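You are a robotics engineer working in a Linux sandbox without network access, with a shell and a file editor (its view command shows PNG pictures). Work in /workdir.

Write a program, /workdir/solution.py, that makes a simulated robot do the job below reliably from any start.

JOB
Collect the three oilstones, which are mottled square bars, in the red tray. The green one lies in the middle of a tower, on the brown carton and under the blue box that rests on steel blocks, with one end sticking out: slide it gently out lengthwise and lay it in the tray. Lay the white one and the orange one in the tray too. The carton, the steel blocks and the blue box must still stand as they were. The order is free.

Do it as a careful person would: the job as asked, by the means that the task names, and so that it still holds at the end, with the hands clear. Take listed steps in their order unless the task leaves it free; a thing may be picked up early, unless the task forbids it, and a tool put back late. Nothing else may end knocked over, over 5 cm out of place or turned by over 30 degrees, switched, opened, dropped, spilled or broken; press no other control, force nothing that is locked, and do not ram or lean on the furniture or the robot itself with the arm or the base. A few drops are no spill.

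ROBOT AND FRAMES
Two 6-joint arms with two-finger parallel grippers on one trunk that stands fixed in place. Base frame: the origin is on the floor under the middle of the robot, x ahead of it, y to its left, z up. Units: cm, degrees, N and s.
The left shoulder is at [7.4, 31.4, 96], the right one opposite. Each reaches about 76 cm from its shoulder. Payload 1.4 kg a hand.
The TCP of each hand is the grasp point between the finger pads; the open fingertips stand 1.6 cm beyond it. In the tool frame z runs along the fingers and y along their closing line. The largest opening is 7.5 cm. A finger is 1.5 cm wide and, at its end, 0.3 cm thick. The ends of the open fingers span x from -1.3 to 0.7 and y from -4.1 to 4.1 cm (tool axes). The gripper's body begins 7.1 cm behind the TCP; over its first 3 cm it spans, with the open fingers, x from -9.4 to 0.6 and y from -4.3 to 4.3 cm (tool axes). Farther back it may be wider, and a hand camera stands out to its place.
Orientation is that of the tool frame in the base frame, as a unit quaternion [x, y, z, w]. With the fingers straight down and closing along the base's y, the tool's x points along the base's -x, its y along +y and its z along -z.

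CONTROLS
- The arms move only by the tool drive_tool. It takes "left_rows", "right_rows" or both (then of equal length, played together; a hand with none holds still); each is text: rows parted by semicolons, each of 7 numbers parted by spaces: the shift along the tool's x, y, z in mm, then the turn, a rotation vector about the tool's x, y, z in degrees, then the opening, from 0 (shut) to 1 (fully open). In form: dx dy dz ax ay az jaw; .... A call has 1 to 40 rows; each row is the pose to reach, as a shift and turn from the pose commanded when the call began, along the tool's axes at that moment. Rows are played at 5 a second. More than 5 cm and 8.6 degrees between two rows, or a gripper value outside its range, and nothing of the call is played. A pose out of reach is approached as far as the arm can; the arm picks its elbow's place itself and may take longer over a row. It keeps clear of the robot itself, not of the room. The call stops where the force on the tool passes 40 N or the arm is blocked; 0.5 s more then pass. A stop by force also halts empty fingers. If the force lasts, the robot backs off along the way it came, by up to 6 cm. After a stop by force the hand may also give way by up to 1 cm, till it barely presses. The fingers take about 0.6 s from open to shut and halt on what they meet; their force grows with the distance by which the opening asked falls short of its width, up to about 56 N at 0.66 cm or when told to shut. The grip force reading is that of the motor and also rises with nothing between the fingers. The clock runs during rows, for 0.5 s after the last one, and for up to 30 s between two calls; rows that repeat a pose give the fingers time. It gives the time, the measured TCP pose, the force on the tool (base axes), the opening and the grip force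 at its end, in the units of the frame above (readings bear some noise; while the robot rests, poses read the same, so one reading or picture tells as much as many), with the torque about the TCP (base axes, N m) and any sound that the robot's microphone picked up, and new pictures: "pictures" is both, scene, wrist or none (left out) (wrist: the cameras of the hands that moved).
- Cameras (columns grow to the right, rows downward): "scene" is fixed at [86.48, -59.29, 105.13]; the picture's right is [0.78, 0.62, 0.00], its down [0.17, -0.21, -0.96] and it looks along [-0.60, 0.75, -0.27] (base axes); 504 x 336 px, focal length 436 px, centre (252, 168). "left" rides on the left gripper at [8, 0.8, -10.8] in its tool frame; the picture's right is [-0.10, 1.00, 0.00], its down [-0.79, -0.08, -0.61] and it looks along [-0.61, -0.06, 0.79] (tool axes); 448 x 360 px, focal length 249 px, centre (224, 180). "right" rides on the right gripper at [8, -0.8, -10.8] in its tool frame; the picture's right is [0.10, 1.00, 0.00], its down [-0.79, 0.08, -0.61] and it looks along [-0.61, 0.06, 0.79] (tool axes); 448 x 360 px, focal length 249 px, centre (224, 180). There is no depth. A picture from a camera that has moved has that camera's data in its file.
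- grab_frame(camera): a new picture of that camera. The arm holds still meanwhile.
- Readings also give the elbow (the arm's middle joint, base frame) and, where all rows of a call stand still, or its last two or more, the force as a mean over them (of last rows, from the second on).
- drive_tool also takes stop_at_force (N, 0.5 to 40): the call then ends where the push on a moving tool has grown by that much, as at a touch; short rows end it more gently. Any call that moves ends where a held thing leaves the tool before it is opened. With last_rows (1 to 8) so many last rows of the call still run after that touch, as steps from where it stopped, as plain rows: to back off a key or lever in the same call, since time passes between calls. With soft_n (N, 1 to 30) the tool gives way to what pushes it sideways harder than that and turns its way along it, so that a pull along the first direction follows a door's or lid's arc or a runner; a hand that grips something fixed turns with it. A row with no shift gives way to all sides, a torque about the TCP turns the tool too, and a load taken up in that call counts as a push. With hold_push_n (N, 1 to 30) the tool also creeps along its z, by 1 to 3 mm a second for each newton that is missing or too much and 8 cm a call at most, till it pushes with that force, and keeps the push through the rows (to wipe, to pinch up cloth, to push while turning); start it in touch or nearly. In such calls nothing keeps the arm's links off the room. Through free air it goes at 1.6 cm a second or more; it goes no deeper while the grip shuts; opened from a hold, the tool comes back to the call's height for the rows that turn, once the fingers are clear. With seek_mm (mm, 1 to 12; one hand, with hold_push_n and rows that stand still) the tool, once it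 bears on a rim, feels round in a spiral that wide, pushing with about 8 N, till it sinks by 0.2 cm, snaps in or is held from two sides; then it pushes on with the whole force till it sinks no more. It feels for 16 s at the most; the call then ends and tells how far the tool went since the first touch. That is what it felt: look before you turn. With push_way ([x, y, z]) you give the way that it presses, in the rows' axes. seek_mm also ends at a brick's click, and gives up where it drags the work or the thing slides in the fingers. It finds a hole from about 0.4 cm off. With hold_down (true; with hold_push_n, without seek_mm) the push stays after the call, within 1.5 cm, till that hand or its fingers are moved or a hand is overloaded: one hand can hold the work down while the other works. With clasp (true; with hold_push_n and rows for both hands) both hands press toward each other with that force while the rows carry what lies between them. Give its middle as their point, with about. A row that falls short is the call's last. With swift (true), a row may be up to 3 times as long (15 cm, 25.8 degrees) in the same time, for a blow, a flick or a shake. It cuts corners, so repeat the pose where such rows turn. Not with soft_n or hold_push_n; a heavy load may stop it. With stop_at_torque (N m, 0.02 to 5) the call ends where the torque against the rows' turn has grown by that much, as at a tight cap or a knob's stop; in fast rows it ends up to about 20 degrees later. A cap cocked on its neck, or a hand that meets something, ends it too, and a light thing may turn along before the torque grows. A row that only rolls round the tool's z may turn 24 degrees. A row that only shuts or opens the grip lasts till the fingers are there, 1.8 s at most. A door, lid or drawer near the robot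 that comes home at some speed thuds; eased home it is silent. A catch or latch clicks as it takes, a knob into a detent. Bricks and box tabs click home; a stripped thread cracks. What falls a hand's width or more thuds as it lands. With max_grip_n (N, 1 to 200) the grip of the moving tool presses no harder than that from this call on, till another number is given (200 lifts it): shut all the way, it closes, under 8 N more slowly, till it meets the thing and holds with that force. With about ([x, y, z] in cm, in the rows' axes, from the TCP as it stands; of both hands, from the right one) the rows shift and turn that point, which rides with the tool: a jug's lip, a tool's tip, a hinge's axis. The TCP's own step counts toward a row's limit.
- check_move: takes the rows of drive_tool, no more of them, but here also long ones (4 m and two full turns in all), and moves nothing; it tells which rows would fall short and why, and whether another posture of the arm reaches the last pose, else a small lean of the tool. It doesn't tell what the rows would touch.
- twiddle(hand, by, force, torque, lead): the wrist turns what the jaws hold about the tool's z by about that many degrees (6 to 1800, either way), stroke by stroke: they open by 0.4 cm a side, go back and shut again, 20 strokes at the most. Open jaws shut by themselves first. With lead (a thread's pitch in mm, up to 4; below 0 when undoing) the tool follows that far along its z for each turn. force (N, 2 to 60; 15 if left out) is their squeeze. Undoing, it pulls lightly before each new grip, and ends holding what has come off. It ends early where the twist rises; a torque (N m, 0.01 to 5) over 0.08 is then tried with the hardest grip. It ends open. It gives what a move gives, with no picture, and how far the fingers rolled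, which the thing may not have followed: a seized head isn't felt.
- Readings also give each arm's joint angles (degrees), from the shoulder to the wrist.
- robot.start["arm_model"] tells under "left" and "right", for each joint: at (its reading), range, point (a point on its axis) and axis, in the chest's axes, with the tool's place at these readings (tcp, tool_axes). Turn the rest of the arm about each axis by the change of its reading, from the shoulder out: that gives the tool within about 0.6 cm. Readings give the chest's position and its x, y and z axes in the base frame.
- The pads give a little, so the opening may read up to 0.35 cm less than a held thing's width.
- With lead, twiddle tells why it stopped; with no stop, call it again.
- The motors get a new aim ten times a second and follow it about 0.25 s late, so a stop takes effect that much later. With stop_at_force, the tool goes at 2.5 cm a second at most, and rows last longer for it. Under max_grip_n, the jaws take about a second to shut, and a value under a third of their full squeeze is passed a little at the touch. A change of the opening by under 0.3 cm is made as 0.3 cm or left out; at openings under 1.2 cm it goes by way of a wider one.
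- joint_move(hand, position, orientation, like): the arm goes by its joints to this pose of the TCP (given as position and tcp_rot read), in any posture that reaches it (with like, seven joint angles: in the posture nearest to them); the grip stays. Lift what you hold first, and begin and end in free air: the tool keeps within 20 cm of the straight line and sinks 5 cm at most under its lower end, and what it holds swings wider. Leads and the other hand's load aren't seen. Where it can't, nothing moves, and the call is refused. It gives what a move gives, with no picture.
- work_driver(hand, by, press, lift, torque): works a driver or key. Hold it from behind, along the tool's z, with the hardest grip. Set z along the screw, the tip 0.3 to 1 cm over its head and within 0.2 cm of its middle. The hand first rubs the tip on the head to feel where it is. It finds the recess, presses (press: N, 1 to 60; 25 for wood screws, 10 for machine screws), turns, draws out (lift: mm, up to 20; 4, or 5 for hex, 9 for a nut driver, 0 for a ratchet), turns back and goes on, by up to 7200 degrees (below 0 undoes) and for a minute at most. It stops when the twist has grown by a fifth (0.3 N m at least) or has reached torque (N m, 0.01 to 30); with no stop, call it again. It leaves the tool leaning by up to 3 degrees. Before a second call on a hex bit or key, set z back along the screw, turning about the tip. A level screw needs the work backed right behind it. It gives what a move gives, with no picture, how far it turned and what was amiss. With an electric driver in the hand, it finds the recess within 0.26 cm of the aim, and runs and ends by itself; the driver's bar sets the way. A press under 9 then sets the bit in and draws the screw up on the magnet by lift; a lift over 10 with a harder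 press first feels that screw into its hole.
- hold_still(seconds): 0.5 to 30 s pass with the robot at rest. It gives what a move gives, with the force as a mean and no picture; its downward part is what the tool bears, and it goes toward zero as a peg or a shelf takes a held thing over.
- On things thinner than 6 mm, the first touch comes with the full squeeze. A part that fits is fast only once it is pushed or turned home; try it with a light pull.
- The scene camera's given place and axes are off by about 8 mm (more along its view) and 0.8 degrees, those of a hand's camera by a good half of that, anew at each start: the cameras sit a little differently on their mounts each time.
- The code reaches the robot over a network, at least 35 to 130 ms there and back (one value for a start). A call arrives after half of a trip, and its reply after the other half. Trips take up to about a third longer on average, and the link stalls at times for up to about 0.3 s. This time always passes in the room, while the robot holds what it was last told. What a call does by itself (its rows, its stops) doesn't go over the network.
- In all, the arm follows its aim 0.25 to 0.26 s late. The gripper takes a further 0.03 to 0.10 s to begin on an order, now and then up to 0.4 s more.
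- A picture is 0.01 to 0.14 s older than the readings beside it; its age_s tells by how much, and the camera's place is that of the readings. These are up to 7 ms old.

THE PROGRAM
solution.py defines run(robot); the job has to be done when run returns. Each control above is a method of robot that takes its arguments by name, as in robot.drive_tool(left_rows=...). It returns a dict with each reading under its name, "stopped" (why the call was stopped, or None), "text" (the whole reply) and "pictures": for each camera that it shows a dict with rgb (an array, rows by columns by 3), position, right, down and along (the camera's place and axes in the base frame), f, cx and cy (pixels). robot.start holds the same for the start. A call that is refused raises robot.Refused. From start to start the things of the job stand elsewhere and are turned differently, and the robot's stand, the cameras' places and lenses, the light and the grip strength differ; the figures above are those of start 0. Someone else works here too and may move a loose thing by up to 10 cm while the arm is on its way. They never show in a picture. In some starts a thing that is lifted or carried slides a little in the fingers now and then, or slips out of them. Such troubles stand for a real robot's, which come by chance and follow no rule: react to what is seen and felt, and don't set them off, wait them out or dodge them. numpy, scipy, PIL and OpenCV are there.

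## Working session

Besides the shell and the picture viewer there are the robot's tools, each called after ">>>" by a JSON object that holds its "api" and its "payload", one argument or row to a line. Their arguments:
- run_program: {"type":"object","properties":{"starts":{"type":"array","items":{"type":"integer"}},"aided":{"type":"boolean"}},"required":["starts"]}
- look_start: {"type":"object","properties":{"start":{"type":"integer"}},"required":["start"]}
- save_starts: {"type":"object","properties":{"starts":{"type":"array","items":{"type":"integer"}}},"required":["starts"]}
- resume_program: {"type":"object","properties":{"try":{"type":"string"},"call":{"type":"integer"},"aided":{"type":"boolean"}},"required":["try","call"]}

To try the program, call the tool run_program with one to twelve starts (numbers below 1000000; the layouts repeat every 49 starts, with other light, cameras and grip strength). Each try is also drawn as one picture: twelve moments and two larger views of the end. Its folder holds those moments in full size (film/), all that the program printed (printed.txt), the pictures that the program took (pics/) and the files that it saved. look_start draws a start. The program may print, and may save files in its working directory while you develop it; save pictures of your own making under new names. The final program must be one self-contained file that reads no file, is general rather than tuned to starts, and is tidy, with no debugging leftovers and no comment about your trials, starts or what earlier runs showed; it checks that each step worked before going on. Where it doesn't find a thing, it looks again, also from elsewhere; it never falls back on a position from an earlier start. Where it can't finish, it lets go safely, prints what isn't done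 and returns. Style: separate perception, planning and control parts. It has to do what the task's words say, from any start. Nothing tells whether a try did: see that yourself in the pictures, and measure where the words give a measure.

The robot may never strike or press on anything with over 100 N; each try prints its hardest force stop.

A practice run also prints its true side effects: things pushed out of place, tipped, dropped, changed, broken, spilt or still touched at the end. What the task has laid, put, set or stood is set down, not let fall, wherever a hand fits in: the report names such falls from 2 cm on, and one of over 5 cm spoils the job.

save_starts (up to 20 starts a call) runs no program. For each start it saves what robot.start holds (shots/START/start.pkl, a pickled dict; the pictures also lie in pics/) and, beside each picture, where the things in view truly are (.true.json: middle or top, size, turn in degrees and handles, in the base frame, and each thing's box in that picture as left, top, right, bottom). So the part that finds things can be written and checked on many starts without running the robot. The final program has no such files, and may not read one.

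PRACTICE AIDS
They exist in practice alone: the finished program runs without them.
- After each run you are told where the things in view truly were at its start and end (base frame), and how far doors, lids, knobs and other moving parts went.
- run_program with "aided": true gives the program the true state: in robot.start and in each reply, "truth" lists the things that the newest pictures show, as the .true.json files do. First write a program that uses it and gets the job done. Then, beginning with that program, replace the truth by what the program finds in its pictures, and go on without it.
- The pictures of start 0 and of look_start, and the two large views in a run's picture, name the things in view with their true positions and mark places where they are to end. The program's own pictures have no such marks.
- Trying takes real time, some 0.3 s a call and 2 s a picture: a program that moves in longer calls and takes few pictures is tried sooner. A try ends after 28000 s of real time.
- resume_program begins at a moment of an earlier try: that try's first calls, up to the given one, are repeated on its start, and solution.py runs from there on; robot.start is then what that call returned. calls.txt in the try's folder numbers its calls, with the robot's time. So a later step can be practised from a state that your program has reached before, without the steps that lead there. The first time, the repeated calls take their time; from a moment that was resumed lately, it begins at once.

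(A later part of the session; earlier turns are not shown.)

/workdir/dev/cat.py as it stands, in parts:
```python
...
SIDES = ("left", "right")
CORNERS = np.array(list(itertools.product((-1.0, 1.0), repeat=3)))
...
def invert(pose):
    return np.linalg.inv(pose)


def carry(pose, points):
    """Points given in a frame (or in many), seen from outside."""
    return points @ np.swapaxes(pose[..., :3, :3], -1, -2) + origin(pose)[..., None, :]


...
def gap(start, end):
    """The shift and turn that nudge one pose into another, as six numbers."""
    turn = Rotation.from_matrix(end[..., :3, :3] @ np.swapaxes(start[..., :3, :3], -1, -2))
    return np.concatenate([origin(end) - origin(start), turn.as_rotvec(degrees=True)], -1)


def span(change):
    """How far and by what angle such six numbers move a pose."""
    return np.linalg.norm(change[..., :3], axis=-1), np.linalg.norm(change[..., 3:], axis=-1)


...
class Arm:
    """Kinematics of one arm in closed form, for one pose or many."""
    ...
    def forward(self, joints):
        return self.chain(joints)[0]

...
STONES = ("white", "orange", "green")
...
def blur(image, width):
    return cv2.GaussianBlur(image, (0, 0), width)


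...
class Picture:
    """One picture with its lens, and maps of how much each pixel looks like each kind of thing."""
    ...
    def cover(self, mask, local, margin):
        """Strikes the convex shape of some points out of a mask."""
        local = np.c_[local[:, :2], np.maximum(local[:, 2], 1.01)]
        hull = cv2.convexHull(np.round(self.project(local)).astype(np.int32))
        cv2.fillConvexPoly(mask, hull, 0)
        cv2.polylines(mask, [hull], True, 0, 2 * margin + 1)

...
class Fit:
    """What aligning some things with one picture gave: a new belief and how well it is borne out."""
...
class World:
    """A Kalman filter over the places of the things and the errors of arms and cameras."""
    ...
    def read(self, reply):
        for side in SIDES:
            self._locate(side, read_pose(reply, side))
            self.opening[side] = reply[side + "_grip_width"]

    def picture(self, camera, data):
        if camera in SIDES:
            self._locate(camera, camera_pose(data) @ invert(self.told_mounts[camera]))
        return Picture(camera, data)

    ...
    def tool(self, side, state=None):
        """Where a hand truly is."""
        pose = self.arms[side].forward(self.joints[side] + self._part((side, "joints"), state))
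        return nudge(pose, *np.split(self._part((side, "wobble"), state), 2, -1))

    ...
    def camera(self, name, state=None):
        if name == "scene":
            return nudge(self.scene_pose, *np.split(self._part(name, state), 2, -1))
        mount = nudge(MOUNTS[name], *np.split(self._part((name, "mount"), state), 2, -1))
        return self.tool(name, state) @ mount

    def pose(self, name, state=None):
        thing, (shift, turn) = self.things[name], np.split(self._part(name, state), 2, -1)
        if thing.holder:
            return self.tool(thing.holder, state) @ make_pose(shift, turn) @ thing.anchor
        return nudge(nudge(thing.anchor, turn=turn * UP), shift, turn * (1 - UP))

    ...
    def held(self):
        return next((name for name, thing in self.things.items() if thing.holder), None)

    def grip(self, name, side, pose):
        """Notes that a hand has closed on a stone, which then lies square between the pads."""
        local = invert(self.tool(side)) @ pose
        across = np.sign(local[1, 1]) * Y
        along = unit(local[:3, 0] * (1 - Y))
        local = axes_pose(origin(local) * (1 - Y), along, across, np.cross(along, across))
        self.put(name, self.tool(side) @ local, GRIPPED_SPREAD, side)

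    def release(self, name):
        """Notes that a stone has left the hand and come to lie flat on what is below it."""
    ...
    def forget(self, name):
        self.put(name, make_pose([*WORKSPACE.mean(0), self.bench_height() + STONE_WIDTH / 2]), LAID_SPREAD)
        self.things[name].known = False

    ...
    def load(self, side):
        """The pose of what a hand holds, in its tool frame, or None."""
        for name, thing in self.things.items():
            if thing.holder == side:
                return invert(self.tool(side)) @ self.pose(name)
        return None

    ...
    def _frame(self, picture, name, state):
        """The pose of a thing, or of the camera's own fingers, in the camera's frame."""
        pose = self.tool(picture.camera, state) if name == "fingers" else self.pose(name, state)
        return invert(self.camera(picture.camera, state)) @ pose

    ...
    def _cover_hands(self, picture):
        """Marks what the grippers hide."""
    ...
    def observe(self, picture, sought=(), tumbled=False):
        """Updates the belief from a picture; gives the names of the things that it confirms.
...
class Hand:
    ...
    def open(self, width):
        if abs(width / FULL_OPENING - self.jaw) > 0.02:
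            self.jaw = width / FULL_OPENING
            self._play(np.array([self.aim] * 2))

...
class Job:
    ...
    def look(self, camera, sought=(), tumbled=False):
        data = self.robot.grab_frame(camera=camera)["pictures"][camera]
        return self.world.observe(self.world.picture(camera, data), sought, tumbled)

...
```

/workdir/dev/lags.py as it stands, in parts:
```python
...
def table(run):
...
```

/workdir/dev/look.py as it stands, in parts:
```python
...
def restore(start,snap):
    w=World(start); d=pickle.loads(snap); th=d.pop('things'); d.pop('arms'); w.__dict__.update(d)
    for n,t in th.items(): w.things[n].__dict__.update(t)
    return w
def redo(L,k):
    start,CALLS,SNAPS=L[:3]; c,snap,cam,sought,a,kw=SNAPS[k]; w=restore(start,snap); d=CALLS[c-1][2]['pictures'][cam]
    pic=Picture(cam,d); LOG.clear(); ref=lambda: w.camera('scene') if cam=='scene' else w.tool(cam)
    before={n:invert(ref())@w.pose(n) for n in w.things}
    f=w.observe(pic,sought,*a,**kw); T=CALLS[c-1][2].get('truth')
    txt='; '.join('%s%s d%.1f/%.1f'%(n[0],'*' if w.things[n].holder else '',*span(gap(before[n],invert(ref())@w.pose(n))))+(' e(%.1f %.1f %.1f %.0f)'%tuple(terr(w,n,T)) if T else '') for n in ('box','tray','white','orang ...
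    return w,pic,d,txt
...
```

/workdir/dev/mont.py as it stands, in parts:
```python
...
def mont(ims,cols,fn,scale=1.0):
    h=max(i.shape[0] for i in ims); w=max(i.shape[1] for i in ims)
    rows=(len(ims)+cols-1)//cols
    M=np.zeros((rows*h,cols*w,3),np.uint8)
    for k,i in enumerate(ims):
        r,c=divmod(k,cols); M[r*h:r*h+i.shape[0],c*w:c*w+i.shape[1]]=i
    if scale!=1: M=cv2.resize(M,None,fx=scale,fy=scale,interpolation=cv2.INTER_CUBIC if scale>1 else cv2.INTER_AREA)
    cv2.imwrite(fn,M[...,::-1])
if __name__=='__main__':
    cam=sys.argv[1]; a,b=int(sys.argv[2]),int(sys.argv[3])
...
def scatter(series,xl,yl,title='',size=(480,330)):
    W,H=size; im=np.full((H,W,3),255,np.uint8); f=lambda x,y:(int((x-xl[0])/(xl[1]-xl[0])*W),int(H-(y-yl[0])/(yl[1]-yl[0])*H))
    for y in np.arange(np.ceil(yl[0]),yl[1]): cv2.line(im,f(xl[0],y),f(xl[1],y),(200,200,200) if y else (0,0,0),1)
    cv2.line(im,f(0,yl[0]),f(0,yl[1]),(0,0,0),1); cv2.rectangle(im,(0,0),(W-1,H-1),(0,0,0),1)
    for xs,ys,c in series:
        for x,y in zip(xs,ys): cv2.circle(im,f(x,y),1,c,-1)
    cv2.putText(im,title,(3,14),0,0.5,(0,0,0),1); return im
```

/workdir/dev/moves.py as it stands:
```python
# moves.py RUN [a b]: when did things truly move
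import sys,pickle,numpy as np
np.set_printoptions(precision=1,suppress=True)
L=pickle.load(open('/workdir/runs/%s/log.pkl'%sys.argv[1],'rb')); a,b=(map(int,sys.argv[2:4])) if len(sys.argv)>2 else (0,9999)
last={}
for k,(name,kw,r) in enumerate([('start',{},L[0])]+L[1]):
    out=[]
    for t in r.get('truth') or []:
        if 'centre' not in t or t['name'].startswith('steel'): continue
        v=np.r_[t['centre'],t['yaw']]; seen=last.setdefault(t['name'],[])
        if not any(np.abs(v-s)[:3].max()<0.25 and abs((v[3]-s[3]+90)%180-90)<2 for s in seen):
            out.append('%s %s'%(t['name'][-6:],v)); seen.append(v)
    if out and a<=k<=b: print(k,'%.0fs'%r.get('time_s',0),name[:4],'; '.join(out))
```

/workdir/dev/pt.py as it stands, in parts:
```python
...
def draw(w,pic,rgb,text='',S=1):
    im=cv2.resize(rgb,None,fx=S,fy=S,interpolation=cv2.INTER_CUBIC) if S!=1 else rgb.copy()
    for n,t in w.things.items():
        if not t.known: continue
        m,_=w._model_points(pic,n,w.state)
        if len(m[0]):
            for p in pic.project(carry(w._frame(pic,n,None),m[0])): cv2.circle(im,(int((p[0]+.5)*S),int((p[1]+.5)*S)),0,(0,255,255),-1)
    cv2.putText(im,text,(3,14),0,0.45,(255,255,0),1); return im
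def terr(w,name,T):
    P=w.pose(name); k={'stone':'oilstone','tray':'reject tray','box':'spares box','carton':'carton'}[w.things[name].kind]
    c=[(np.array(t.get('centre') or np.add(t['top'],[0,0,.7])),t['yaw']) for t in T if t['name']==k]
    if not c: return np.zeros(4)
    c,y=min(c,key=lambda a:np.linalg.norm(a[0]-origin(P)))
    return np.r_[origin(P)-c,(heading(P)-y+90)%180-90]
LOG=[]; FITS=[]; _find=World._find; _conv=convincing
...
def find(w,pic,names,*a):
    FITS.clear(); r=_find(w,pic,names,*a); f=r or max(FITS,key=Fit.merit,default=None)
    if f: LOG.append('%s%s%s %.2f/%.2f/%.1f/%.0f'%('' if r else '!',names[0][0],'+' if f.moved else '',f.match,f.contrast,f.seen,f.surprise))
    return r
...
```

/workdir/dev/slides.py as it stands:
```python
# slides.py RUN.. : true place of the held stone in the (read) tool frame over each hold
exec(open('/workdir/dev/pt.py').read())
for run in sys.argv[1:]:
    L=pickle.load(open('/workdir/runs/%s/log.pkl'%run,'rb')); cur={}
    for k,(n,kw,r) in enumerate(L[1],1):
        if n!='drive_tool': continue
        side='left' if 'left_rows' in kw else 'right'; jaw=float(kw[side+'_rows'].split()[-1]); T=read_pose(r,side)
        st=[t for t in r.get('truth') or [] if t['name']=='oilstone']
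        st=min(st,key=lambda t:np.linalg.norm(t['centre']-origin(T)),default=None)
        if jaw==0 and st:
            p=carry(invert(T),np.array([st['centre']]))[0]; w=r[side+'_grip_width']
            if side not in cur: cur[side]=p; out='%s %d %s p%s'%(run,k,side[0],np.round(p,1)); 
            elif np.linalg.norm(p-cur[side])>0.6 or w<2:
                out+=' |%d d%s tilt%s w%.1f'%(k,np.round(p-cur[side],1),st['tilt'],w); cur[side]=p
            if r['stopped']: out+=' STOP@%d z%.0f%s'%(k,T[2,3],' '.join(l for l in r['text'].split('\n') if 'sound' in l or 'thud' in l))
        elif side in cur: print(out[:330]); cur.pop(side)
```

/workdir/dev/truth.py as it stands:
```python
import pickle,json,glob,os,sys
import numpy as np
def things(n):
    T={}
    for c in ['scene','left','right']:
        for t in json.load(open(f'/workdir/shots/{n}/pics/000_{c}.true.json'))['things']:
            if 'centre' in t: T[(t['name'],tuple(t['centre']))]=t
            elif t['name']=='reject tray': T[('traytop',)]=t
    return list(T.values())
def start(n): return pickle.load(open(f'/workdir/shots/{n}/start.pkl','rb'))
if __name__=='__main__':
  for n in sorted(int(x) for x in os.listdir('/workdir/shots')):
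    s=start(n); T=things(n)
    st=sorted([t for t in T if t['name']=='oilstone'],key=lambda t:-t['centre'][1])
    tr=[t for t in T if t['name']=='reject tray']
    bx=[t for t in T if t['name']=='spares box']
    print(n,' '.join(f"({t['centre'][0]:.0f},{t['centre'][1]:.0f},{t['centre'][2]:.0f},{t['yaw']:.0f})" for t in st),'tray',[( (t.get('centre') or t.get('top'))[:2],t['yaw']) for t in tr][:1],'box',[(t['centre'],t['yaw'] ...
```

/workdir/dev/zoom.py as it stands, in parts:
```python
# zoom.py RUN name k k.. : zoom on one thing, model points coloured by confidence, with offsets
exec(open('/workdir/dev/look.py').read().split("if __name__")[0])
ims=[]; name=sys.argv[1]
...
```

View /workdir/dev/v.png

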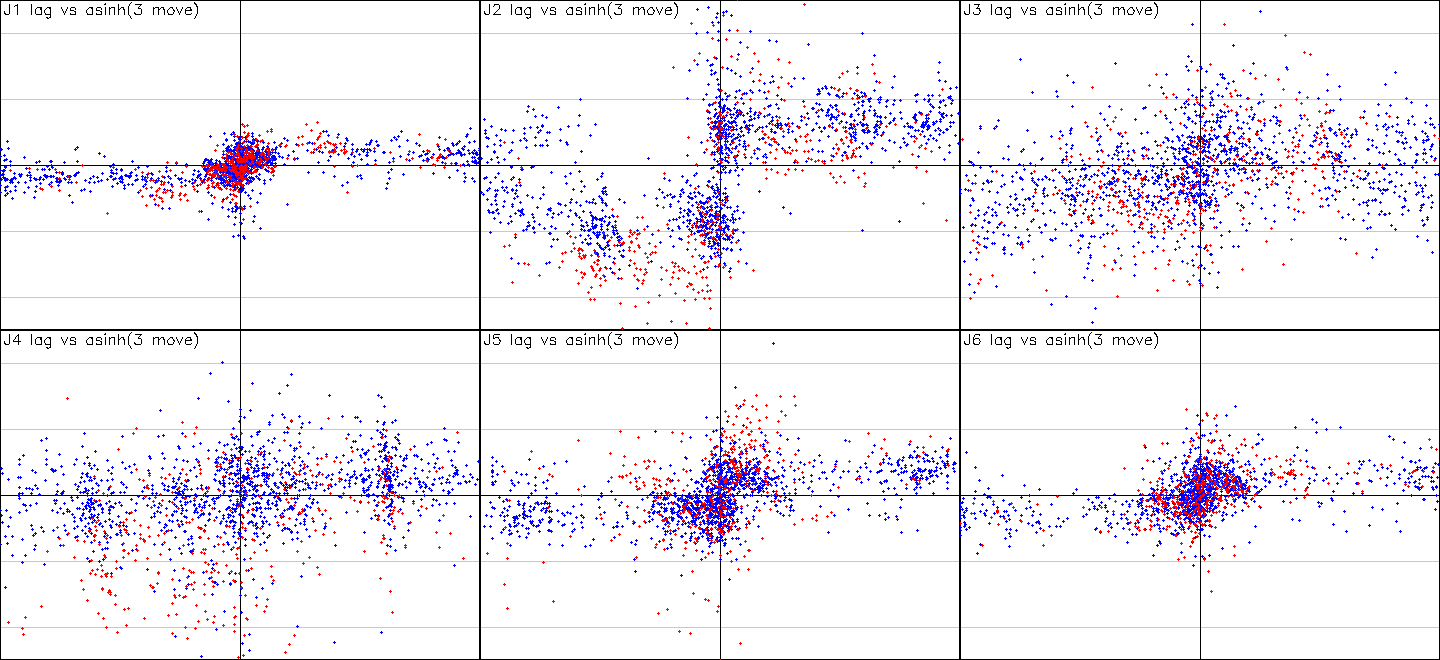

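```bash
cd /workdir && export OMP_NUM_THREADS=1 OPENBLAS_NUM_THREADS=1 && cat > dev/lags2.py <<'E'
exec(open('/workdir/dev/lags.py').read().split("if __name__")[0])
import os; from mont import scatter
rows=[]
for d in sorted(glob.glob('/workdir/runs/01[01]_*')):
    run=os.path.basename(d)
    if run.endswith(('start0','start4')): continue
    L=pickle.load(open(d+'/log.pkl','rb')); arms={sd:Arm(sd,L[0]) for sd in SIDES}
    for r in table(run):
        rep=L[1][r['k']-1][2]; sd=r['side']; A=arms[sd]; q=r['q']; T=A.forward(q)
        J=gap(T,A.forward(q+1e-3*np.eye(6)))/1e-3; J[:,:3]*=0.01/np.radians(1)
        r['tau']=J@np.r_[rep[sd+'_ft_force'],rep[sd+'_wrist_torque']]; r['qread']=np.array(rep[sd+'_joint angles'])[[0,1,3,4,5,6]]; rows.append(r)
pickle.dump(rows,open('/tmp/R.pkl','wb'))
print('ik-read',np.std([r['q']-r['qread'] for r in rows],0),np.mean([r['q']-r['qread'] for r in rows],0))
ims=[]
for j in range(6):
    ims.append(scatter([([r['tau'][j] for r in rows if (r['q'][2]>60)==g],[r['lag'][j] for r in rows if (r['q'][2]>60)==g],c) for g,c in ((1,(0,0,255)),(0,(255,0,0)))],(-3,3) if j<3 else (-1,1),(-2.5,2.5),'J%d lag vs tau'%(j+1)))
mont(ims,3,'dev/v.png')
E
python3 dev/lags2.py
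```

```text
ik-read [0.04 0.07 0.13 0.11 0.06 0.06] [-0.    0.   -0.01  0.01  0.    0.  ]
```

View /workdir/dev/v.png

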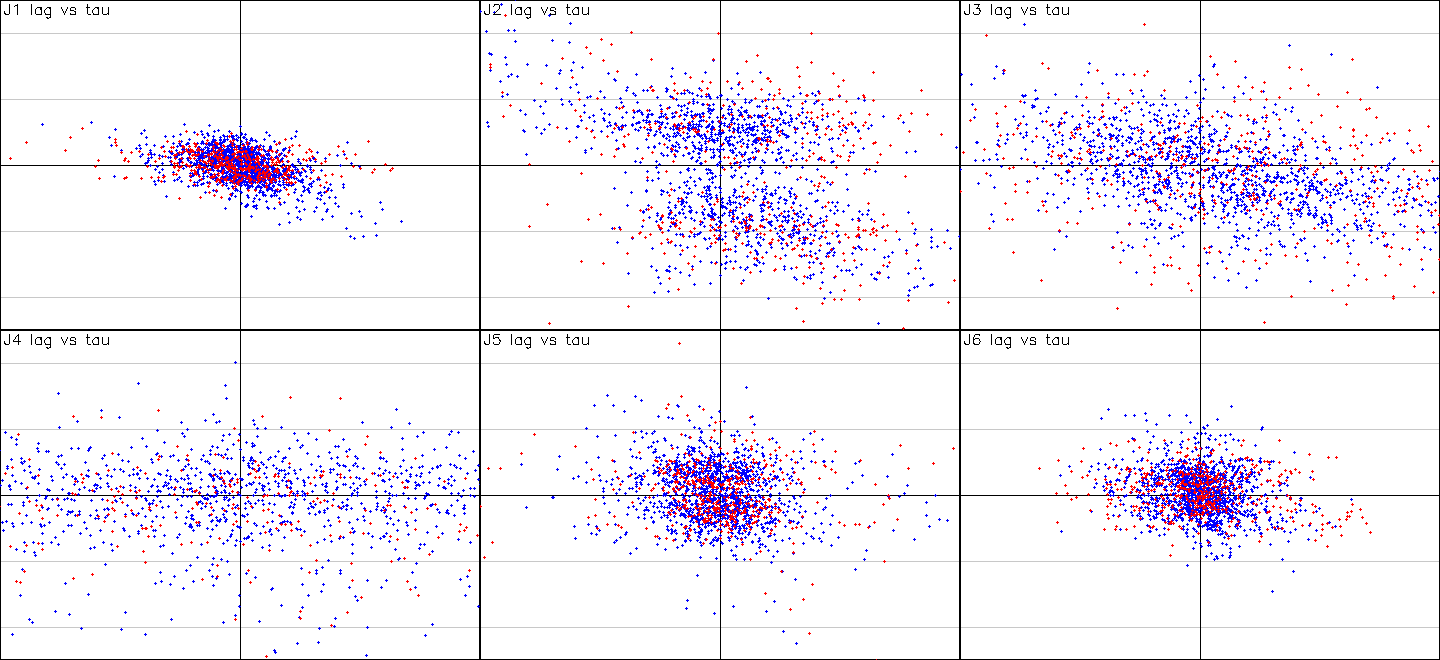

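```bash
cd /workdir && export OMP_NUM_THREADS=1 OPENBLAS_NUM_THREADS=1 && python3 - <<'E'
import pickle,numpy as np
np.set_printoptions(precision=2,suppress=True,linewidth=170,floatmode='fixed',sign=' ')
R=pickle.load(open('/tmp/R.pkl','rb'))
for run,a,b in (('011_start5',17,52),('011_start3',88,114)):
  for r in R:
    if r['run']==run and a<=r['k']<=b: print(r['k'],'n%d'%r['n'],'L' if r['load'] else ' ','mv',np.clip(r['move'][:4],-9,9),'lag',r['lag'][:5],'tau',r['tau'][1:4],'%.1f'%r['z'])
E
```

```text
17 n18   mv [ 9.00  9.00 -9.00 -9.00] lag [ 0.19  0.40  0.01 -0.05  0.51] tau [ 1.40  3.01  2.20] 77.7
19 n4   mv [-2.10  8.25 -9.00  2.51] lag [-0.42  1.27 -0.52  0.92 -0.37] tau [ 0.10  2.71  2.56] 76.5
20 n1   mv [-0.54  0.98 -0.42  0.54] lag [-0.25  1.19 -0.20  0.76 -0.05] tau [ 1.48  3.02  2.45] 75.6
22 n3   mv [-1.45  7.97 -9.00  3.14] lag [-0.46  1.66  0.23  1.17 -0.33] tau [ 0.47  1.21  1.22] 75.0
23 n1   mv [-0.43  1.32  0.37  0.69] lag [-0.18  1.31  0.57  0.92 -0.11] tau [ 0.61  1.76  1.80] 73.2
24 n1   mv [ 0.33 -0.98  1.74 -1.27] lag [ 0.09  0.10 -0.82  0.89  0.40] tau [-0.97 -2.34 -2.28] 73.4
26 n1   mv [ 0.05 -0.05 -0.60  0.79] lag [ 0.14 -0.18 -0.56  0.40  0.38] tau [-0.90 -1.97 -1.89] 73.7
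27 n1   mv [-0.07  0.57 -1.31  0.10] lag [ 0.20  0.72  0.22 -0.40  0.34] tau [ 0.62  1.62  1.68] 73.9
28 n1   mv [ 0.01 -0.17  0.98 -0.71] lag [ 0.26 -0.57  0.03  0.05  0.34] tau [ 1.36  1.63  1.24] 73.6
29 n2   mv [ 0.06  0.06 -0.18  0.11] lag [ 0.20 -0.64  0.21 -0.06  0.16] tau [ 0.90  0.66  0.32] 73.6
30 n2   mv [-0.02 -0.23 -0.10  0.15] lag [ 0.21 -0.41  0.30 -0.21  0.20] tau [ 0.29  0.11 -0.01] 73.9
31 n2   mv [ 0.01  0.06 -0.15  0.12] lag [ 0.20 -0.47  0.45 -0.33  0.15] tau [ 0.28 -0.28 -0.48] 73.9
32 n2 L mv [-0.03  0.06 -0.17  0.18] lag [ 0.23 -0.53  0.62 -0.50  0.27] tau [ 0.37 -0.19 -0.39] 73.9
33 n5 L mv [-0.02 -3.26  0.09  6.15] lag [ 0.25 -1.83 -0.49 -0.66  0.17] tau [ 1.76  0.72 -0.09] 76.2
35 n10 L mv [-9.00 -9.00  9.00 -9.00] lag [-0.36 -1.78  0.45 -2.11 -0.97] tau [ 1.28 -1.29 -0.95] 77.4
36 n1 L mv [-0.12 -0.69  0.55 -0.77] lag [-0.25 -1.73  0.22 -1.81 -0.40] tau [ 0.95 -1.03 -0.71] 77.9
37 n1 L mv [ 0.30  0.56  0.23 -0.87] lag [-0.05  0.39 -0.48 -1.64  0.03] tau [ 0.52  2.10  1.23] 77.4
39 n1 L mv [-0.29 -0.11 -0.33 -0.51] lag [-0.08 -0.75 -0.78 -1.36 -0.38] tau [ 1.85  0.93  0.35] 77.9
40 n1 L mv [ 0.33  1.06 -0.72 -0.30] lag [-0.02  0.07 -0.70 -1.05 -0.09] tau [ 0.71  2.47  1.41] 77.4
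41 n1 L mv [-0.30 -0.12  0.46  0.73] lag [-0.11 -1.71 -0.06 -0.71 -0.43] tau [ 2.11  1.15  0.38] 77.0
43 n1 L mv [ 0.16 -1.09 -0.10 -0.05] lag [ 0.04 -1.66  0.00 -1.71 -0.25] tau [ 1.90  0.81  0.26] 78.1
44 n1 L mv [-0.09  1.30 -0.03 -0.33] lag [-0.26 -0.09 -0.30 -1.36  0.00] tau [ 0.53  0.42  0.26] 77.0
45 n1 L mv [-0.26 -0.08 -0.18 -0.05] lag [-0.01 -1.89 -0.40 -1.30 -0.09] tau [ 2.37  1.47  0.61] 77.2
47 n1 L mv [ 0.19 -1.30  0.22 -0.22] lag [ 0.15 -1.74  0.03 -1.14 -0.02] tau [ 1.95  1.11  0.42] 78.3
49 n7 L mv [ 0.20  6.32 -0.24 -6.27] lag [-0.02  1.04 -0.42 -0.08 -0.65] tau [-0.17  1.49  0.91] 74.1
51 n2   mv [-0.07 -0.00  0.03 -0.07] lag [ 0.05  1.04 -0.45 -0.01 -0.33] tau [-0.62  0.79  0.49] 74.2
52 n5   mv [-0.15 -4.42 -0.12  3.85] lag [ 0.20 -1.08 -0.10  0.37 -0.19] tau [ 1.49  0.71  0.19] 77.4
88 n1   mv [ 0.29  0.13  0.46  0.02] lag [ 0.03  0.41  0.31  0.05 -0.16] tau [-0.46 -0.05  0.24] 82.9
89 n2   mv [-0.07  0.01 -0.02  0.04] lag [ 0.10  0.40  0.33  0.01 -0.06] tau [-0.22 -0.43 -0.29] 82.9
90 n2   mv [ 0.08 -0.00  0.24 -0.23] lag [ 0.02  0.40  0.08  0.24 -0.06] tau [-0.67 -0.43  0.00] 82.8
91 n2   mv [-0.02  0.09 -0.12  0.07] lag [ 0.04  0.31  0.20  0.17  0.05] tau [-0.52 -0.14  0.16] 82.8
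92 n2 L mv [ 0.14 -0.07  0.09 -0.02] lag [-0.10  0.37  0.11  0.19  0.05] tau [-0.09  0.79  0.79] 82.8
94 n3 L mv [ 0.88  1.12 -1.95  1.16] lag [ 0.32  0.03 -0.33  0.31  0.24] tau [ 0.56  1.37  1.02] 82.8
95 n3 L mv [ 1.35  1.09 -1.93  1.30] lag [ 0.32 -0.06 -0.02  0.16 -0.27] tau [-0.31  0.18  0.35] 82.8
96 n3 L mv [ 0.96  0.60 -1.10  0.70] lag [ 0.53  0.40 -0.61  0.36 -0.20] tau [ 1.48  2.75  1.81] 82.8
97 n1 L mv [ 0.61 -0.02 -0.59  0.05] lag [ 0.10 -0.74 -0.48  0.47  0.45] tau [ 1.78  2.98  1.83] 83.0
98 n1 L mv [-0.19 -0.19  0.85 -0.44] lag [-0.28 -0.60 -0.20  1.02  0.56] tau [ 0.53  1.01  0.63] 82.8
99 n3 L mv [ 0.98  1.17 -1.82  1.49] lag [ 0.20  0.56 -1.23  1.16  0.41] tau [ 0.94  1.86  1.28] 82.7
100 n1 L mv [-0.13  0.81 -2.09  0.98] lag [ 0.01 -0.15 -0.09  0.30  0.51] tau [ 1.58  2.33  1.40] 82.9
101 n4 L mv [ 1.76  1.35 -2.18  0.95] lag [ 0.23  0.20 -0.49  0.37  0.83] tau [ 1.41  1.84  1.04] 82.8
102 n4 L mv [ 1.48  2.13 -3.64  1.77] lag [ 0.35  0.05 -0.41  0.50  0.73] tau [ 1.42  2.28  1.52] 82.7
103 n6 L mv [ 2.36  2.67 -5.52  2.78] lag [ 0.20  0.14 -0.39  0.66  0.25] tau [ 0.92  1.88  1.49] 82.8
104 n1 L mv [-0.17 -0.11  0.14 -0.07] lag [-0.05  0.23 -0.62  0.92  0.90] tau [ 0.74  1.24  0.87] 82.9
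105 n4 L mv [ 1.54  2.71 -4.81  2.37] lag [ 0.20  0.07 -0.58  0.86  0.91] tau [ 1.61  2.17  1.43] 82.8
106 n4 L mv [ 1.76  3.39 -6.68  3.49] lag [-0.02 -0.18 -0.09  0.57  0.15] tau [ 2.32  3.89  3.21] 82.8
107 n1 L mv [-0.19 -0.01  0.27  0.08] lag [-0.12 -0.93  0.49  0.52  0.87] tau [-0.56 -1.60 -1.61] 82.8
109 n14 L mv [ 9.00  8.95 -4.87 -9.00] lag [ 0.15  1.26 -3.26  1.47  1.11] tau [ 0.25  0.45  0.42] 77.3
110 n1 L mv [-0.18  3.02 -3.53  2.94] lag [-0.00 -0.26 -0.28 -0.08  1.49] tau [ 0.56  0.54  0.35] 76.2
111 n1 L mv [ 0.11 -0.08 -0.31 -0.05] lag [ 0.12 -2.17  1.02 -1.31  1.37] tau [ 0.95  0.99  0.70] 76.4
113 n1 L mv [ 0.27 -0.98  1.32 -1.21] lag [ 0.20 -2.41  1.15 -0.90  1.10] tau [-2.13 -3.17 -2.68] 76.8
114 n1 L mv [-0.19 -1.35  0.77 -0.49] lag [-0.00 -2.14  0.96 -0.89  0.88] tau [-1.15 -2.24 -2.12] 77.5
```

```bash
cd /workdir && export OMP_NUM_THREADS=1 OPENBLAS_NUM_THREADS=1 && python3 - <<'E'
import pickle,numpy as np
np.set_printoptions(precision=2,suppress=True,linewidth=170,floatmode='fixed',sign=' ')
R=pickle.load(open('/tmp/R.pkl','rb'))
def fit(A,y):
    w=np.ones(len(y))
    for _ in range(8):
        c=np.linalg.lstsq(A*w[:,None],y*w,rcond=None)[0]; e=y-A@c; w=1/np.sqrt(1+(e/0.4)**2)
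    return c,1.48*np.median(np.abs(e))
for j in range(6):
  for big in (0,1):
    S=[r for r in R if abs(r['move'][j])>0.5 and r['last'][j]*r['move'][j]>0 and abs(r['last'][j])>0.3 and (abs(r['last'][j])>3)==big]
    s=np.sign([r['move'][j] for r in S]); jz=np.array([r['Jz'][j] for r in S])/50; ld=np.array([r['load'] for r in S])*1.; y=np.array([r['lag'][j] for r in S]); v=np.array([r['last'][j] for r in S])
    c,sd=fit(np.c_[s,s*abs(jz),jz,jz*ld,s*ld*abs(jz),v/10],y); c2,sd2=fit(np.c_[s,jz*ld],y)
    print('J%d big%d n%d'%(j+1,big,len(S)),'s,s|jz|,jz,jz*ld,s*ld*|jz|,v',c,'%.2f'%sd,'  simple',c2,'%.2f'%sd2)
for run in sorted(set(r['run'] for r in R)):
    out=[]
    for j in (0,1,2,3,4):
        S=[r for r in R if r['run']==run and abs(r['move'][j])>0.5 and r['last'][j]*r['move'][j]>0 and 0.3<abs(r['last'][j])]
        s=np.sign([r['move'][j] for r in S]); jz=np.array([r['Jz'][j]*r['load'] for r in S])/50; y=np.array([r['lag'][j] for r in S])
        c,sd=fit(np.c_[s,jz,1+0*s],y); out.append('%s %.2f'%(c if j else c[:1],sd))
    print(run[4:],' '.join(out))
E
```

```text
J1 big0 n356 s,s|jz|,jz,jz*ld,s*ld*|jz|,v [      0.23  570970.84 -151218.00  953180.50 2014708.79      -0.30] 0.10   simple [       0.23  1247125.68] 0.12
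J1 big1 n203 s,s|jz|,jz,jz*ld,s*ld*|jz|,v [       0.24 -1622323.59  -162497.76   110881.24 -1438268.54       -0.10] 0.14   simple [      0.16  847023.76] 0.15
J2 big0 n636 s,s|jz|,jz,jz*ld,s*ld*|jz|,v [ 0.20  0.56  0.14  0.35  0.08  0.53] 0.33   simple [ 0.82  0.49] 0.38
J2 big1 n265 s,s|jz|,jz,jz*ld,s*ld*|jz|,v [ 0.14  0.65  0.11  0.54  0.15  0.07] 0.25   simple [ 0.71  0.53] 0.27
J3 big0 n638 s,s|jz|,jz,jz*ld,s*ld*|jz|,v [ 0.11  0.23  0.12  0.11  0.16  0.63] 0.41   simple [ 0.34  0.17] 0.44
J3 big1 n248 s,s|jz|,jz,jz*ld,s*ld*|jz|,v [ 0.17  0.46  0.05  0.71  0.31  0.11] 0.47   simple [ 0.56  0.61] 0.50
J4 big0 n690 s,s|jz|,jz,jz*ld,s*ld*|jz|,v [ 0.16  0.40 -0.13  1.65 -0.57  0.32] 0.42   simple [ 0.24  1.38] 0.42
J4 big1 n276 s,s|jz|,jz,jz*ld,s*ld*|jz|,v [ 0.25  0.95 -0.30  4.48 -0.87 -0.03] 0.34   simple [ 0.32  4.23] 0.36
J5 big0 n378 s,s|jz|,jz,jz*ld,s*ld*|jz|,v [ 0.20  0.41  0.38  6.01 -0.59  0.60] 0.22   simple [ 0.30  6.39] 0.23
J5 big1 n114 s,s|jz|,jz,jz*ld,s*ld*|jz|,v [ 0.38 -0.05  0.64  5.66 -1.70 -0.01] 0.16   simple [ 0.40  4.84] 0.17
J6 big0 n234 s,s|jz|,jz,jz*ld,s*ld*|jz|,v [ 0.28 -1.18 -0.14  0.23 10.09  0.01] 0.23   simple [ 0.29  7.41] 0.24
J6 big1 n347 s,s|jz|,jz,jz*ld,s*ld*|jz|,v [ 0.23  0.39 -0.79 -3.70 14.19  0.08] 0.17   simple [ 0.31  8.30] 0.18
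start19 [ 0.23] 0.14 [ 0.83  0.23 -0.16] 0.21 [ 0.48  0.22  0.01] 0.45 [ 0.28  0.89 -0.05] 0.54 [ 0.36  7.42  0.01] 0.18
start2 [ 0.21] 0.11 [ 0.78  0.59 -0.13] 0.17 [ 0.33 -0.09  0.03] 0.28 [ 0.26  3.88 -0.18] 0.26 [ 0.40  6.07 -0.02] 0.17
start1 [ 0.18] 0.17 [ 0.80  0.23 -0.10] 0.33 [ 0.34 -0.22 -0.09] 0.34 [ 0.30  0.84 -0.05] 0.41 [ 0.27  4.27 -0.03] 0.19
start11 [ 0.22] 0.12 [ 0.76  0.44 -0.01] 0.31 [ 0.37  0.93  0.03] 0.30 [ 0.38  9.42 -0.06] 0.29 [ 0.35  2.46  0.19] 0.26
start12 [ 0.16] 0.13 [ 0.66  0.97  0.10] 0.28 [ 0.47 -0.12 -0.31] 0.44 [ 0.26  4.57  0.12] 0.27 [ 0.41  4.65  0.04] 0.16
start20 [ 0.17] 0.12 [ 0.83  0.29 -0.21] 0.32 [ 0.37  0.20  0.06] 0.47 [ 0.31  0.89 -0.11] 0.37 [ 0.28  4.43 -0.02] 0.24
start25 [ 0.19] 0.07 [ 0.76  0.47  0.05] 0.32 [ 0.24 -0.47 -0.18] 0.40 [ 0.16  1.88  0.09] 0.32 [ 0.30 -2.24  0.06] 0.18
start3 [ 0.19] 0.11 [ 0.80  0.50 -0.20] 0.28 [ 0.35  0.16 -0.06] 0.42 [ 0.21  4.00 -0.03] 0.21 [ 0.34  6.72  0.09] 0.15
start5 [ 0.21] 0.11 [ 0.73  0.84  0.10] 0.29 [ 0.41 -0.10 -0.38] 0.42 [ 0.26  5.30  0.25] 0.37 [  0.32  20.43   0.03] 0.16
start6 [ 0.26] 0.07 [ 0.79  0.43 -0.20] 0.24 [ 0.34  0.89  0.05] 0.36 [ 0.23  4.63 -0.07] 0.27 [ 0.36  2.89  0.04] 0.19
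start8 [ 0.16] 0.11 [ 0.99  0.38 -0.12] 0.29 [ 0.45 -0.15  0.11] 0.52 [ 0.34  3.15 -0.14] 0.43 [ 0.28  4.67  0.03] 0.26
start9 [ 0.18] 0.14 [ 0.80  0.28 -0.25] 0.45 [ 0.46  0.42 -0.15] 0.46 [ 0.31 -0.97 -0.03] 0.50 [ 0.40  6.49 -0.10] 0.30
```

```bash
cd /workdir && export OMP_NUM_THREADS=1 OPENBLAS_NUM_THREADS=1 && cat > dev/holds.py <<'E'
exec(open('/workdir/dev/look.py').read().split("if __name__")[0])
ims=[]
for run in sys.argv[1:]:
    L=load(run); start,CALLS,SNAPS=L[:3]; prev=None; out=[]
    for k,(c,snap,cam,sought,a,kw) in enumerate(SNAPS):
        w=restore(start,snap); h=w.held()
        if not h or cam=='scene': prev=None; continue
        d=CALLS[c-1][2]['pictures'][cam]; pic=Picture(cam,d); g=d['rgb'].mean(2).astype(np.float32)
        if prev is None:
            m=np.ones_like(g); pic.cover(m,carry(w._frame(pic,h,None),CORNERS*(w.things[h].half-.3)),0); w._cover_hands(pic); M=(m==0)&(pic.clear>0); out.append('| %s%d'%(h[0],k))
        else:
            best=[]
            for dy in range(-30,31,1):
                b=np.roll(g,-dy,0); u,v=(blur(prev,1.5)-blur(prev,9))[M],(blur(b,1.5)-blur(b,9))[M]; best.append(np.corrcoef(u,v)[0,1])
            out.append('%d(%.1f)'%(np.argmax(best)-30,max(best)))
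            if abs(np.argmax(best)-30)>3 and len(ims)<16: ims+=[prgb,cv2.putText(d['rgb'].copy(),'%s %d'%(run[4:],k),(3,24),0,0.8,(255,255,0),2)]
        prev,prgb=g,d['rgb']
    print(run[4:],' '.join(out))
if ims: mont(ims,4,'/workdir/dev/v.png',0.7)
E
python3 dev/holds.py 010_start{2,19} 011_start{1,3,5,6,8,9,11,12,20,25}
```

```text
start2 | w10 0(0.9) 0(1.0) | o17 0(1.0) 0(1.0) | g24 1(0.1) 1(0.9) 0(1.0) | g32 0(0.9) 0(0.9)
start19 | w12 0(0.9) 0(1.0) | o19 0(0.9) 0(0.8) 0(0.8) 0(1.0) 0(0.9) | g29 2(0.6) 0(0.9) 0(1.0) | g37 -3(0.7) 1(0.9)
start1 | w11 1(0.9) 0(1.0) 0(0.9) 0(1.0) | w20 0(1.0) 0(1.0) | o27 0(0.9) -1(0.9) | g34 1(0.5) -1(0.9) 0(1.0) | g49 0(0.9) 0(0.6) 0(1.0) -1(0.4) 0(1.0) 0(1.0) 0(0.8) 1(0.9)
start3 | w10 -1(0.9) 0(1.0) | o18 0(0.9) -1(1.0) | g25 -30(0.1) -1(1.0) 0(1.0) 0(1.0)
start5 | w10 0(0.9) 0(1.0) 0(1.0) 0(1.0) 0(1.0) | o20 0(1.0) 0(1.0)
start6 | w10 0(1.0) 0(0.9) | o17 0(1.0) -1(0.9)
start8 | o15 0(0.9) 0(0.9) 0(1.0) -30(0.6) 0(1.0) 0(1.0) 4(0.6) 0(1.0) 1(0.9) 0(1.0) 1(0.9) | g33 2(0.7) -2(0.9) 0(1.0) | g41 0(0.8) 0(1.0) | w51 0(0.9) 0(1.0) | g58 0(1.0) 0(1.0) | o74 0(0.9) 0(1.0)
start9 | w14 -1(1.0) 0(1.0) | o22 -1(1.0) 0(0.9) | g29 1(0.6) 0(0.9) 0(1.0) | g37 -14(0.6) 9(0.5) | w48 0(0.9) 0(0.9)
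start11 | o21 0(1.0) 0(1.0) | g28 1(0.6) -4(0.9) 1(1.0) | w39 0(0.9) 0(1.0)
start12 | w10 -30(0.3) -1(0.9) | o17 -9(0.8) 0(0.9)
start20 | w10 -2(0.7) 0(1.0) | o17 0(0.9) 0(1.0) | g40 0(0.7) | g46 0(0.8) 0(1.0) | g53 0(1.0) 0(1.0) | g60 0(0.9) 0(1.0) | g67 0(1.0) 0(1.0) | g74 0(1.0) 0(1.0) | g86 0(1.0) 0(1.0)
start25 | w12 0(0.9) 0(1.0) | o19 0(0.9) 0(1.0) | g26 0(0.9) 0(0.6) 0(0.6)
```

View /workdir/dev/v.png

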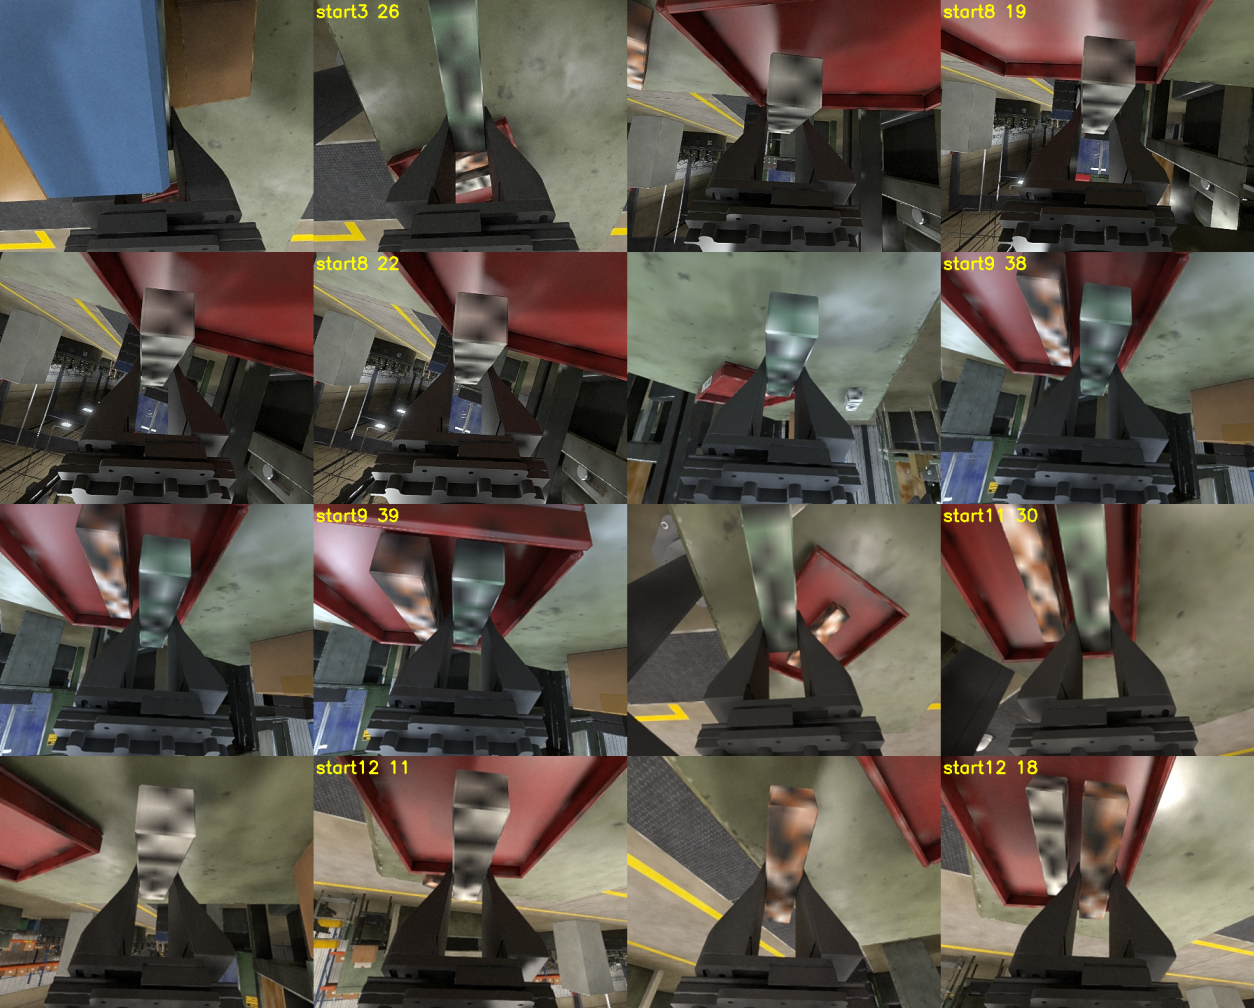

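```bash
cd /workdir
cat > dev/replay.py <<'E'
# replay.py [-v] RUN[:last look][@k,k..] : runs the present perception over a recorded run
exec(open('/workdir/dev/pt.py').read())
import os
ALIAS={'white':STONES[0],'orange':STONES[1]}
def replay(run,last=999,show=(),verbose=False,hook=None):
    start,CALLS,SNAPS,EVENTS=pickle.load(open('/workdir/runs/%s/log.pkl'%run,'rb')); w=World(start); ims=[]; rows=[]; al=lambda n:ALIAS.get(n,n); t0=time.time()
    for ev in EVENTS:
        if ev[0]=='read': w.read(ev[1])
        elif ev[0]=='grip': w.grip(al(ev[1]),ev[2],w.pose(al(ev[1]))@ev[3])
        elif ev[0]=='release': w.release(al(ev[1]))
        elif ev[0]=='forget': w.forget(al(ev[1]))
        elif ev[0]=='look':
            k=ev[1]
            if k>last: break
            c,snap,cam,sought,a,kw=SNAPS[k]; d=CALLS[c-1][2]['pictures'][cam]; T=CALLS[c-1][2].get('truth'); pic=w.picture(cam,d); LOG.clear()
            sought=[al(n) for n in sought]; tumbled=bool(a and a[0])
            if w.held() and not tumbled: sought=[n for n in sought if n!='tray' or cam=='scene']
            if k<12: sought+=[n for n in STONES[:2] if not w.things[n].known and cam!='scene']
            ref=lambda: w.camera('scene') if cam=='scene' else w.tool(cam)
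            before={n:invert(ref())@w.pose(n) for n in w.things}; was={n:t.known for n,t in w.things.items()}; RES.clear()
            f=w.observe(pic,sought,tumbled); txt=[]
            for n,(fit,ok) in RES.items():
                m='box' if n=='carton' else n; dd=span(gap(before[m],invert(ref())@w.pose(m))); e=terr(w,m,T) if T else np.zeros(4)
                rows.append(dict(run=run,k=k,name=n,held=bool(w.things[n].holder),ok=ok,was=was[n],sought=n in sought or (n=='carton' and 'green' in sought and 'green' in w.tower),d=dd,e=e,cam=cam,**{x:getattr(fit,x) for x in ('match','contrast','seen','surprise','moved')}))
                if ok: txt.append('%s%s d%.1f/%.1f e(%.1f %.1f %.1f %.0f)'%(n[0],'*' if w.things[n].holder else '',*dd,*e))
            if verbose or k in show: print(k,cam[0],'; '.join(txt),'|',' '.join(LOG))
            if k in show: ims.append(draw(w,pic,d['rgb'],'%s %d'%(run[4:],k)))
            if hook: hook(w,pic,d,k,T)
    return rows,ims,time.time()-t0
RES={}; _find2=World._find
def find2(w,pic,names,*a):
    r=_find2(w,pic,names,*a); f=r or max(FITS,key=Fit.merit,default=None)
    if f: RES[names[0]]=(f,r is not None)
    return r
World._find=find2
def summary(rows):
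    tag=lambda r:'%s%s%d'%(r['name'][0],'*' if r['held'] else '',r['k']); ok=[r for r in rows if r['ok'] and r['was']]
    return 'n%d su%.1f'%(len(ok),np.mean([r['surprise'] for r in ok]))+' MISS '+' '.join(tag(r) for r in rows if not r['ok'] and r['was'] and r['sought'])+' (other %d)'%sum(not r['ok'] and r['was'] and not r['sought'] and r['seen']>0.35 for r in rows)+' JUMP '+' '.join(tag(r)+':%.1f/%.0f'%r['d'] for r in ok if r['k']>4 and (r['d'][0]>1.3 or r['d'][1]>5))+' ERR '+' '.join(tag(r) for r in ok if r['k']>4 and (np.linalg.norm(r['e'][:3])>2.2 or abs(r['e'][3])>5))
if __name__=='__main__':
    ims=[]; R=[]
    for a in sys.argv[1:]:
        if a=='-v': continue
        a,_,show=a.partition('@'); run,_,last=a.partition(':'); show=[int(x) for x in show.split(',') if x]
        rows,im,t=replay(run,int(last or max(show,default=999)),show,'-v' in sys.argv); ims+=im; R+=rows
        if not show: print(run,'%.0fs'%t,summary(rows)[:420],flush=True)
    if ims: mont(ims,min(4,len(ims)),'/workdir/dev/v.png')
    pickle.dump(R,open('/tmp/rows%s.pkl'%os.environ.get('TAG',''),'wb'))
E
cat > dev/all.sh <<'E'
#!/bin/bash
cd /workdir; export OMP_NUM_THREADS=1 OPENBLAS_NUM_THREADS=1
TAG=a python3 dev/replay.py 010_start2 011_start0:16 011_start1 011_start3 011_start4:15 011_start5:22 011_start6:26 011_start8 > /tmp/ra.txt 2>&1 &
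TAG=b python3 dev/replay.py 010_start19 011_start9 011_start11 011_start12:24 011_start20 011_start25 > /tmp/rb.txt 2>&1; wait; cat /tmp/ra.txt /tmp/rb.txt | sed 's/_start/_/'
E
chmod +x dev/all.sh; dev/all.sh
```

```text
010_2 30s n86 su2.1 MISS  (other 2) JUMP o5:1.5/1 ERR 
011_0 16s n21 su2.9 MISS w8 w*13 (other 5) JUMP w9:10.5/10 w10:0.8/6 ERR 
011_1 47s n129 su1.9 MISS g*49 g*50 g*51 g*52 g*53 (other 10) JUMP w7:1.6/0 w*12:2.0/20 g42:1.4/8 g46:0.7/6 g*54:2.3/4 ERR g46 g47 g48
011_3 21s n69 su1.5 MISS  (other 9) JUMP o14:2.2/23 ERR 
011_4 15s n20 su3.2 MISS w*15 (other 4) JUMP w*12:1.9/12 ERR w*13 w*14
011_5 21s n55 su1.9 MISS  (other 1) JUMP  ERR 
011_6 21s n48 su2.3 MISS c22 t23 c25 t26 (other 6) JUMP  ERR 
011_8 67s n179 su2.1 MISS t7 w7 w8 t9 w9 o*24 o*25 o*26 g44 w*53 o64 o69 (other 21) JUMP w11:4.4/5 o*17:0.8/15 o*18:0.3/8 o*19:2.1/3 o*22:1.8/9 g*41:2.6/30 g45:2.5/10 w46:7.5/1 w47:6.5/1 w50:2.2/1 w*52:0.7/12 g52:1.6/3 w54:4.9/0 o62:5.5/14 o65:0.8/12 o66:0.3/5 o70:3.0/4 ERR w11 w15 w16 w17 w18 o*21 o*22 o*23 g*43 g45 w46 w47 w48 w49 w50 w*51 w*52 o54 o62 o63 o65 o66 o67 o68
010_19 37s n102 su1.8 MISS w7 (other 0) JUMP w8:9.0/5 ERR 
011_9 43s n114 su1.8 MISS  (other 7) JUMP c18:1.7/1 w18:7.6/4 ERR 
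011_11 39s n119 su2.2 MISS w9 (other 12) JUMP w10:7.6/7 w33:1.0/13 ERR w19 w20
011_12 17s n45 su2.6 MISS t21 t22 t23 t24 (other 1) JUMP w*11:0.2/12 ERR 
011_20 77s n209 su1.8 MISS t22 t24 t26 t28 t30 t36 (other 29) JUMP w13:1.5/0 g42:10.1/66 w78:1.9/2 g78:3.3/1 g81:3.4/10 g82:1.5/2 ERR w13 w41 g42 w53 w69 w74 w75 w76 w77 g81 g*86 g*87 g*88
011_25 29s n78 su1.8 MISS  (other 3) JUMP w8:6.2/0 ERR 
```

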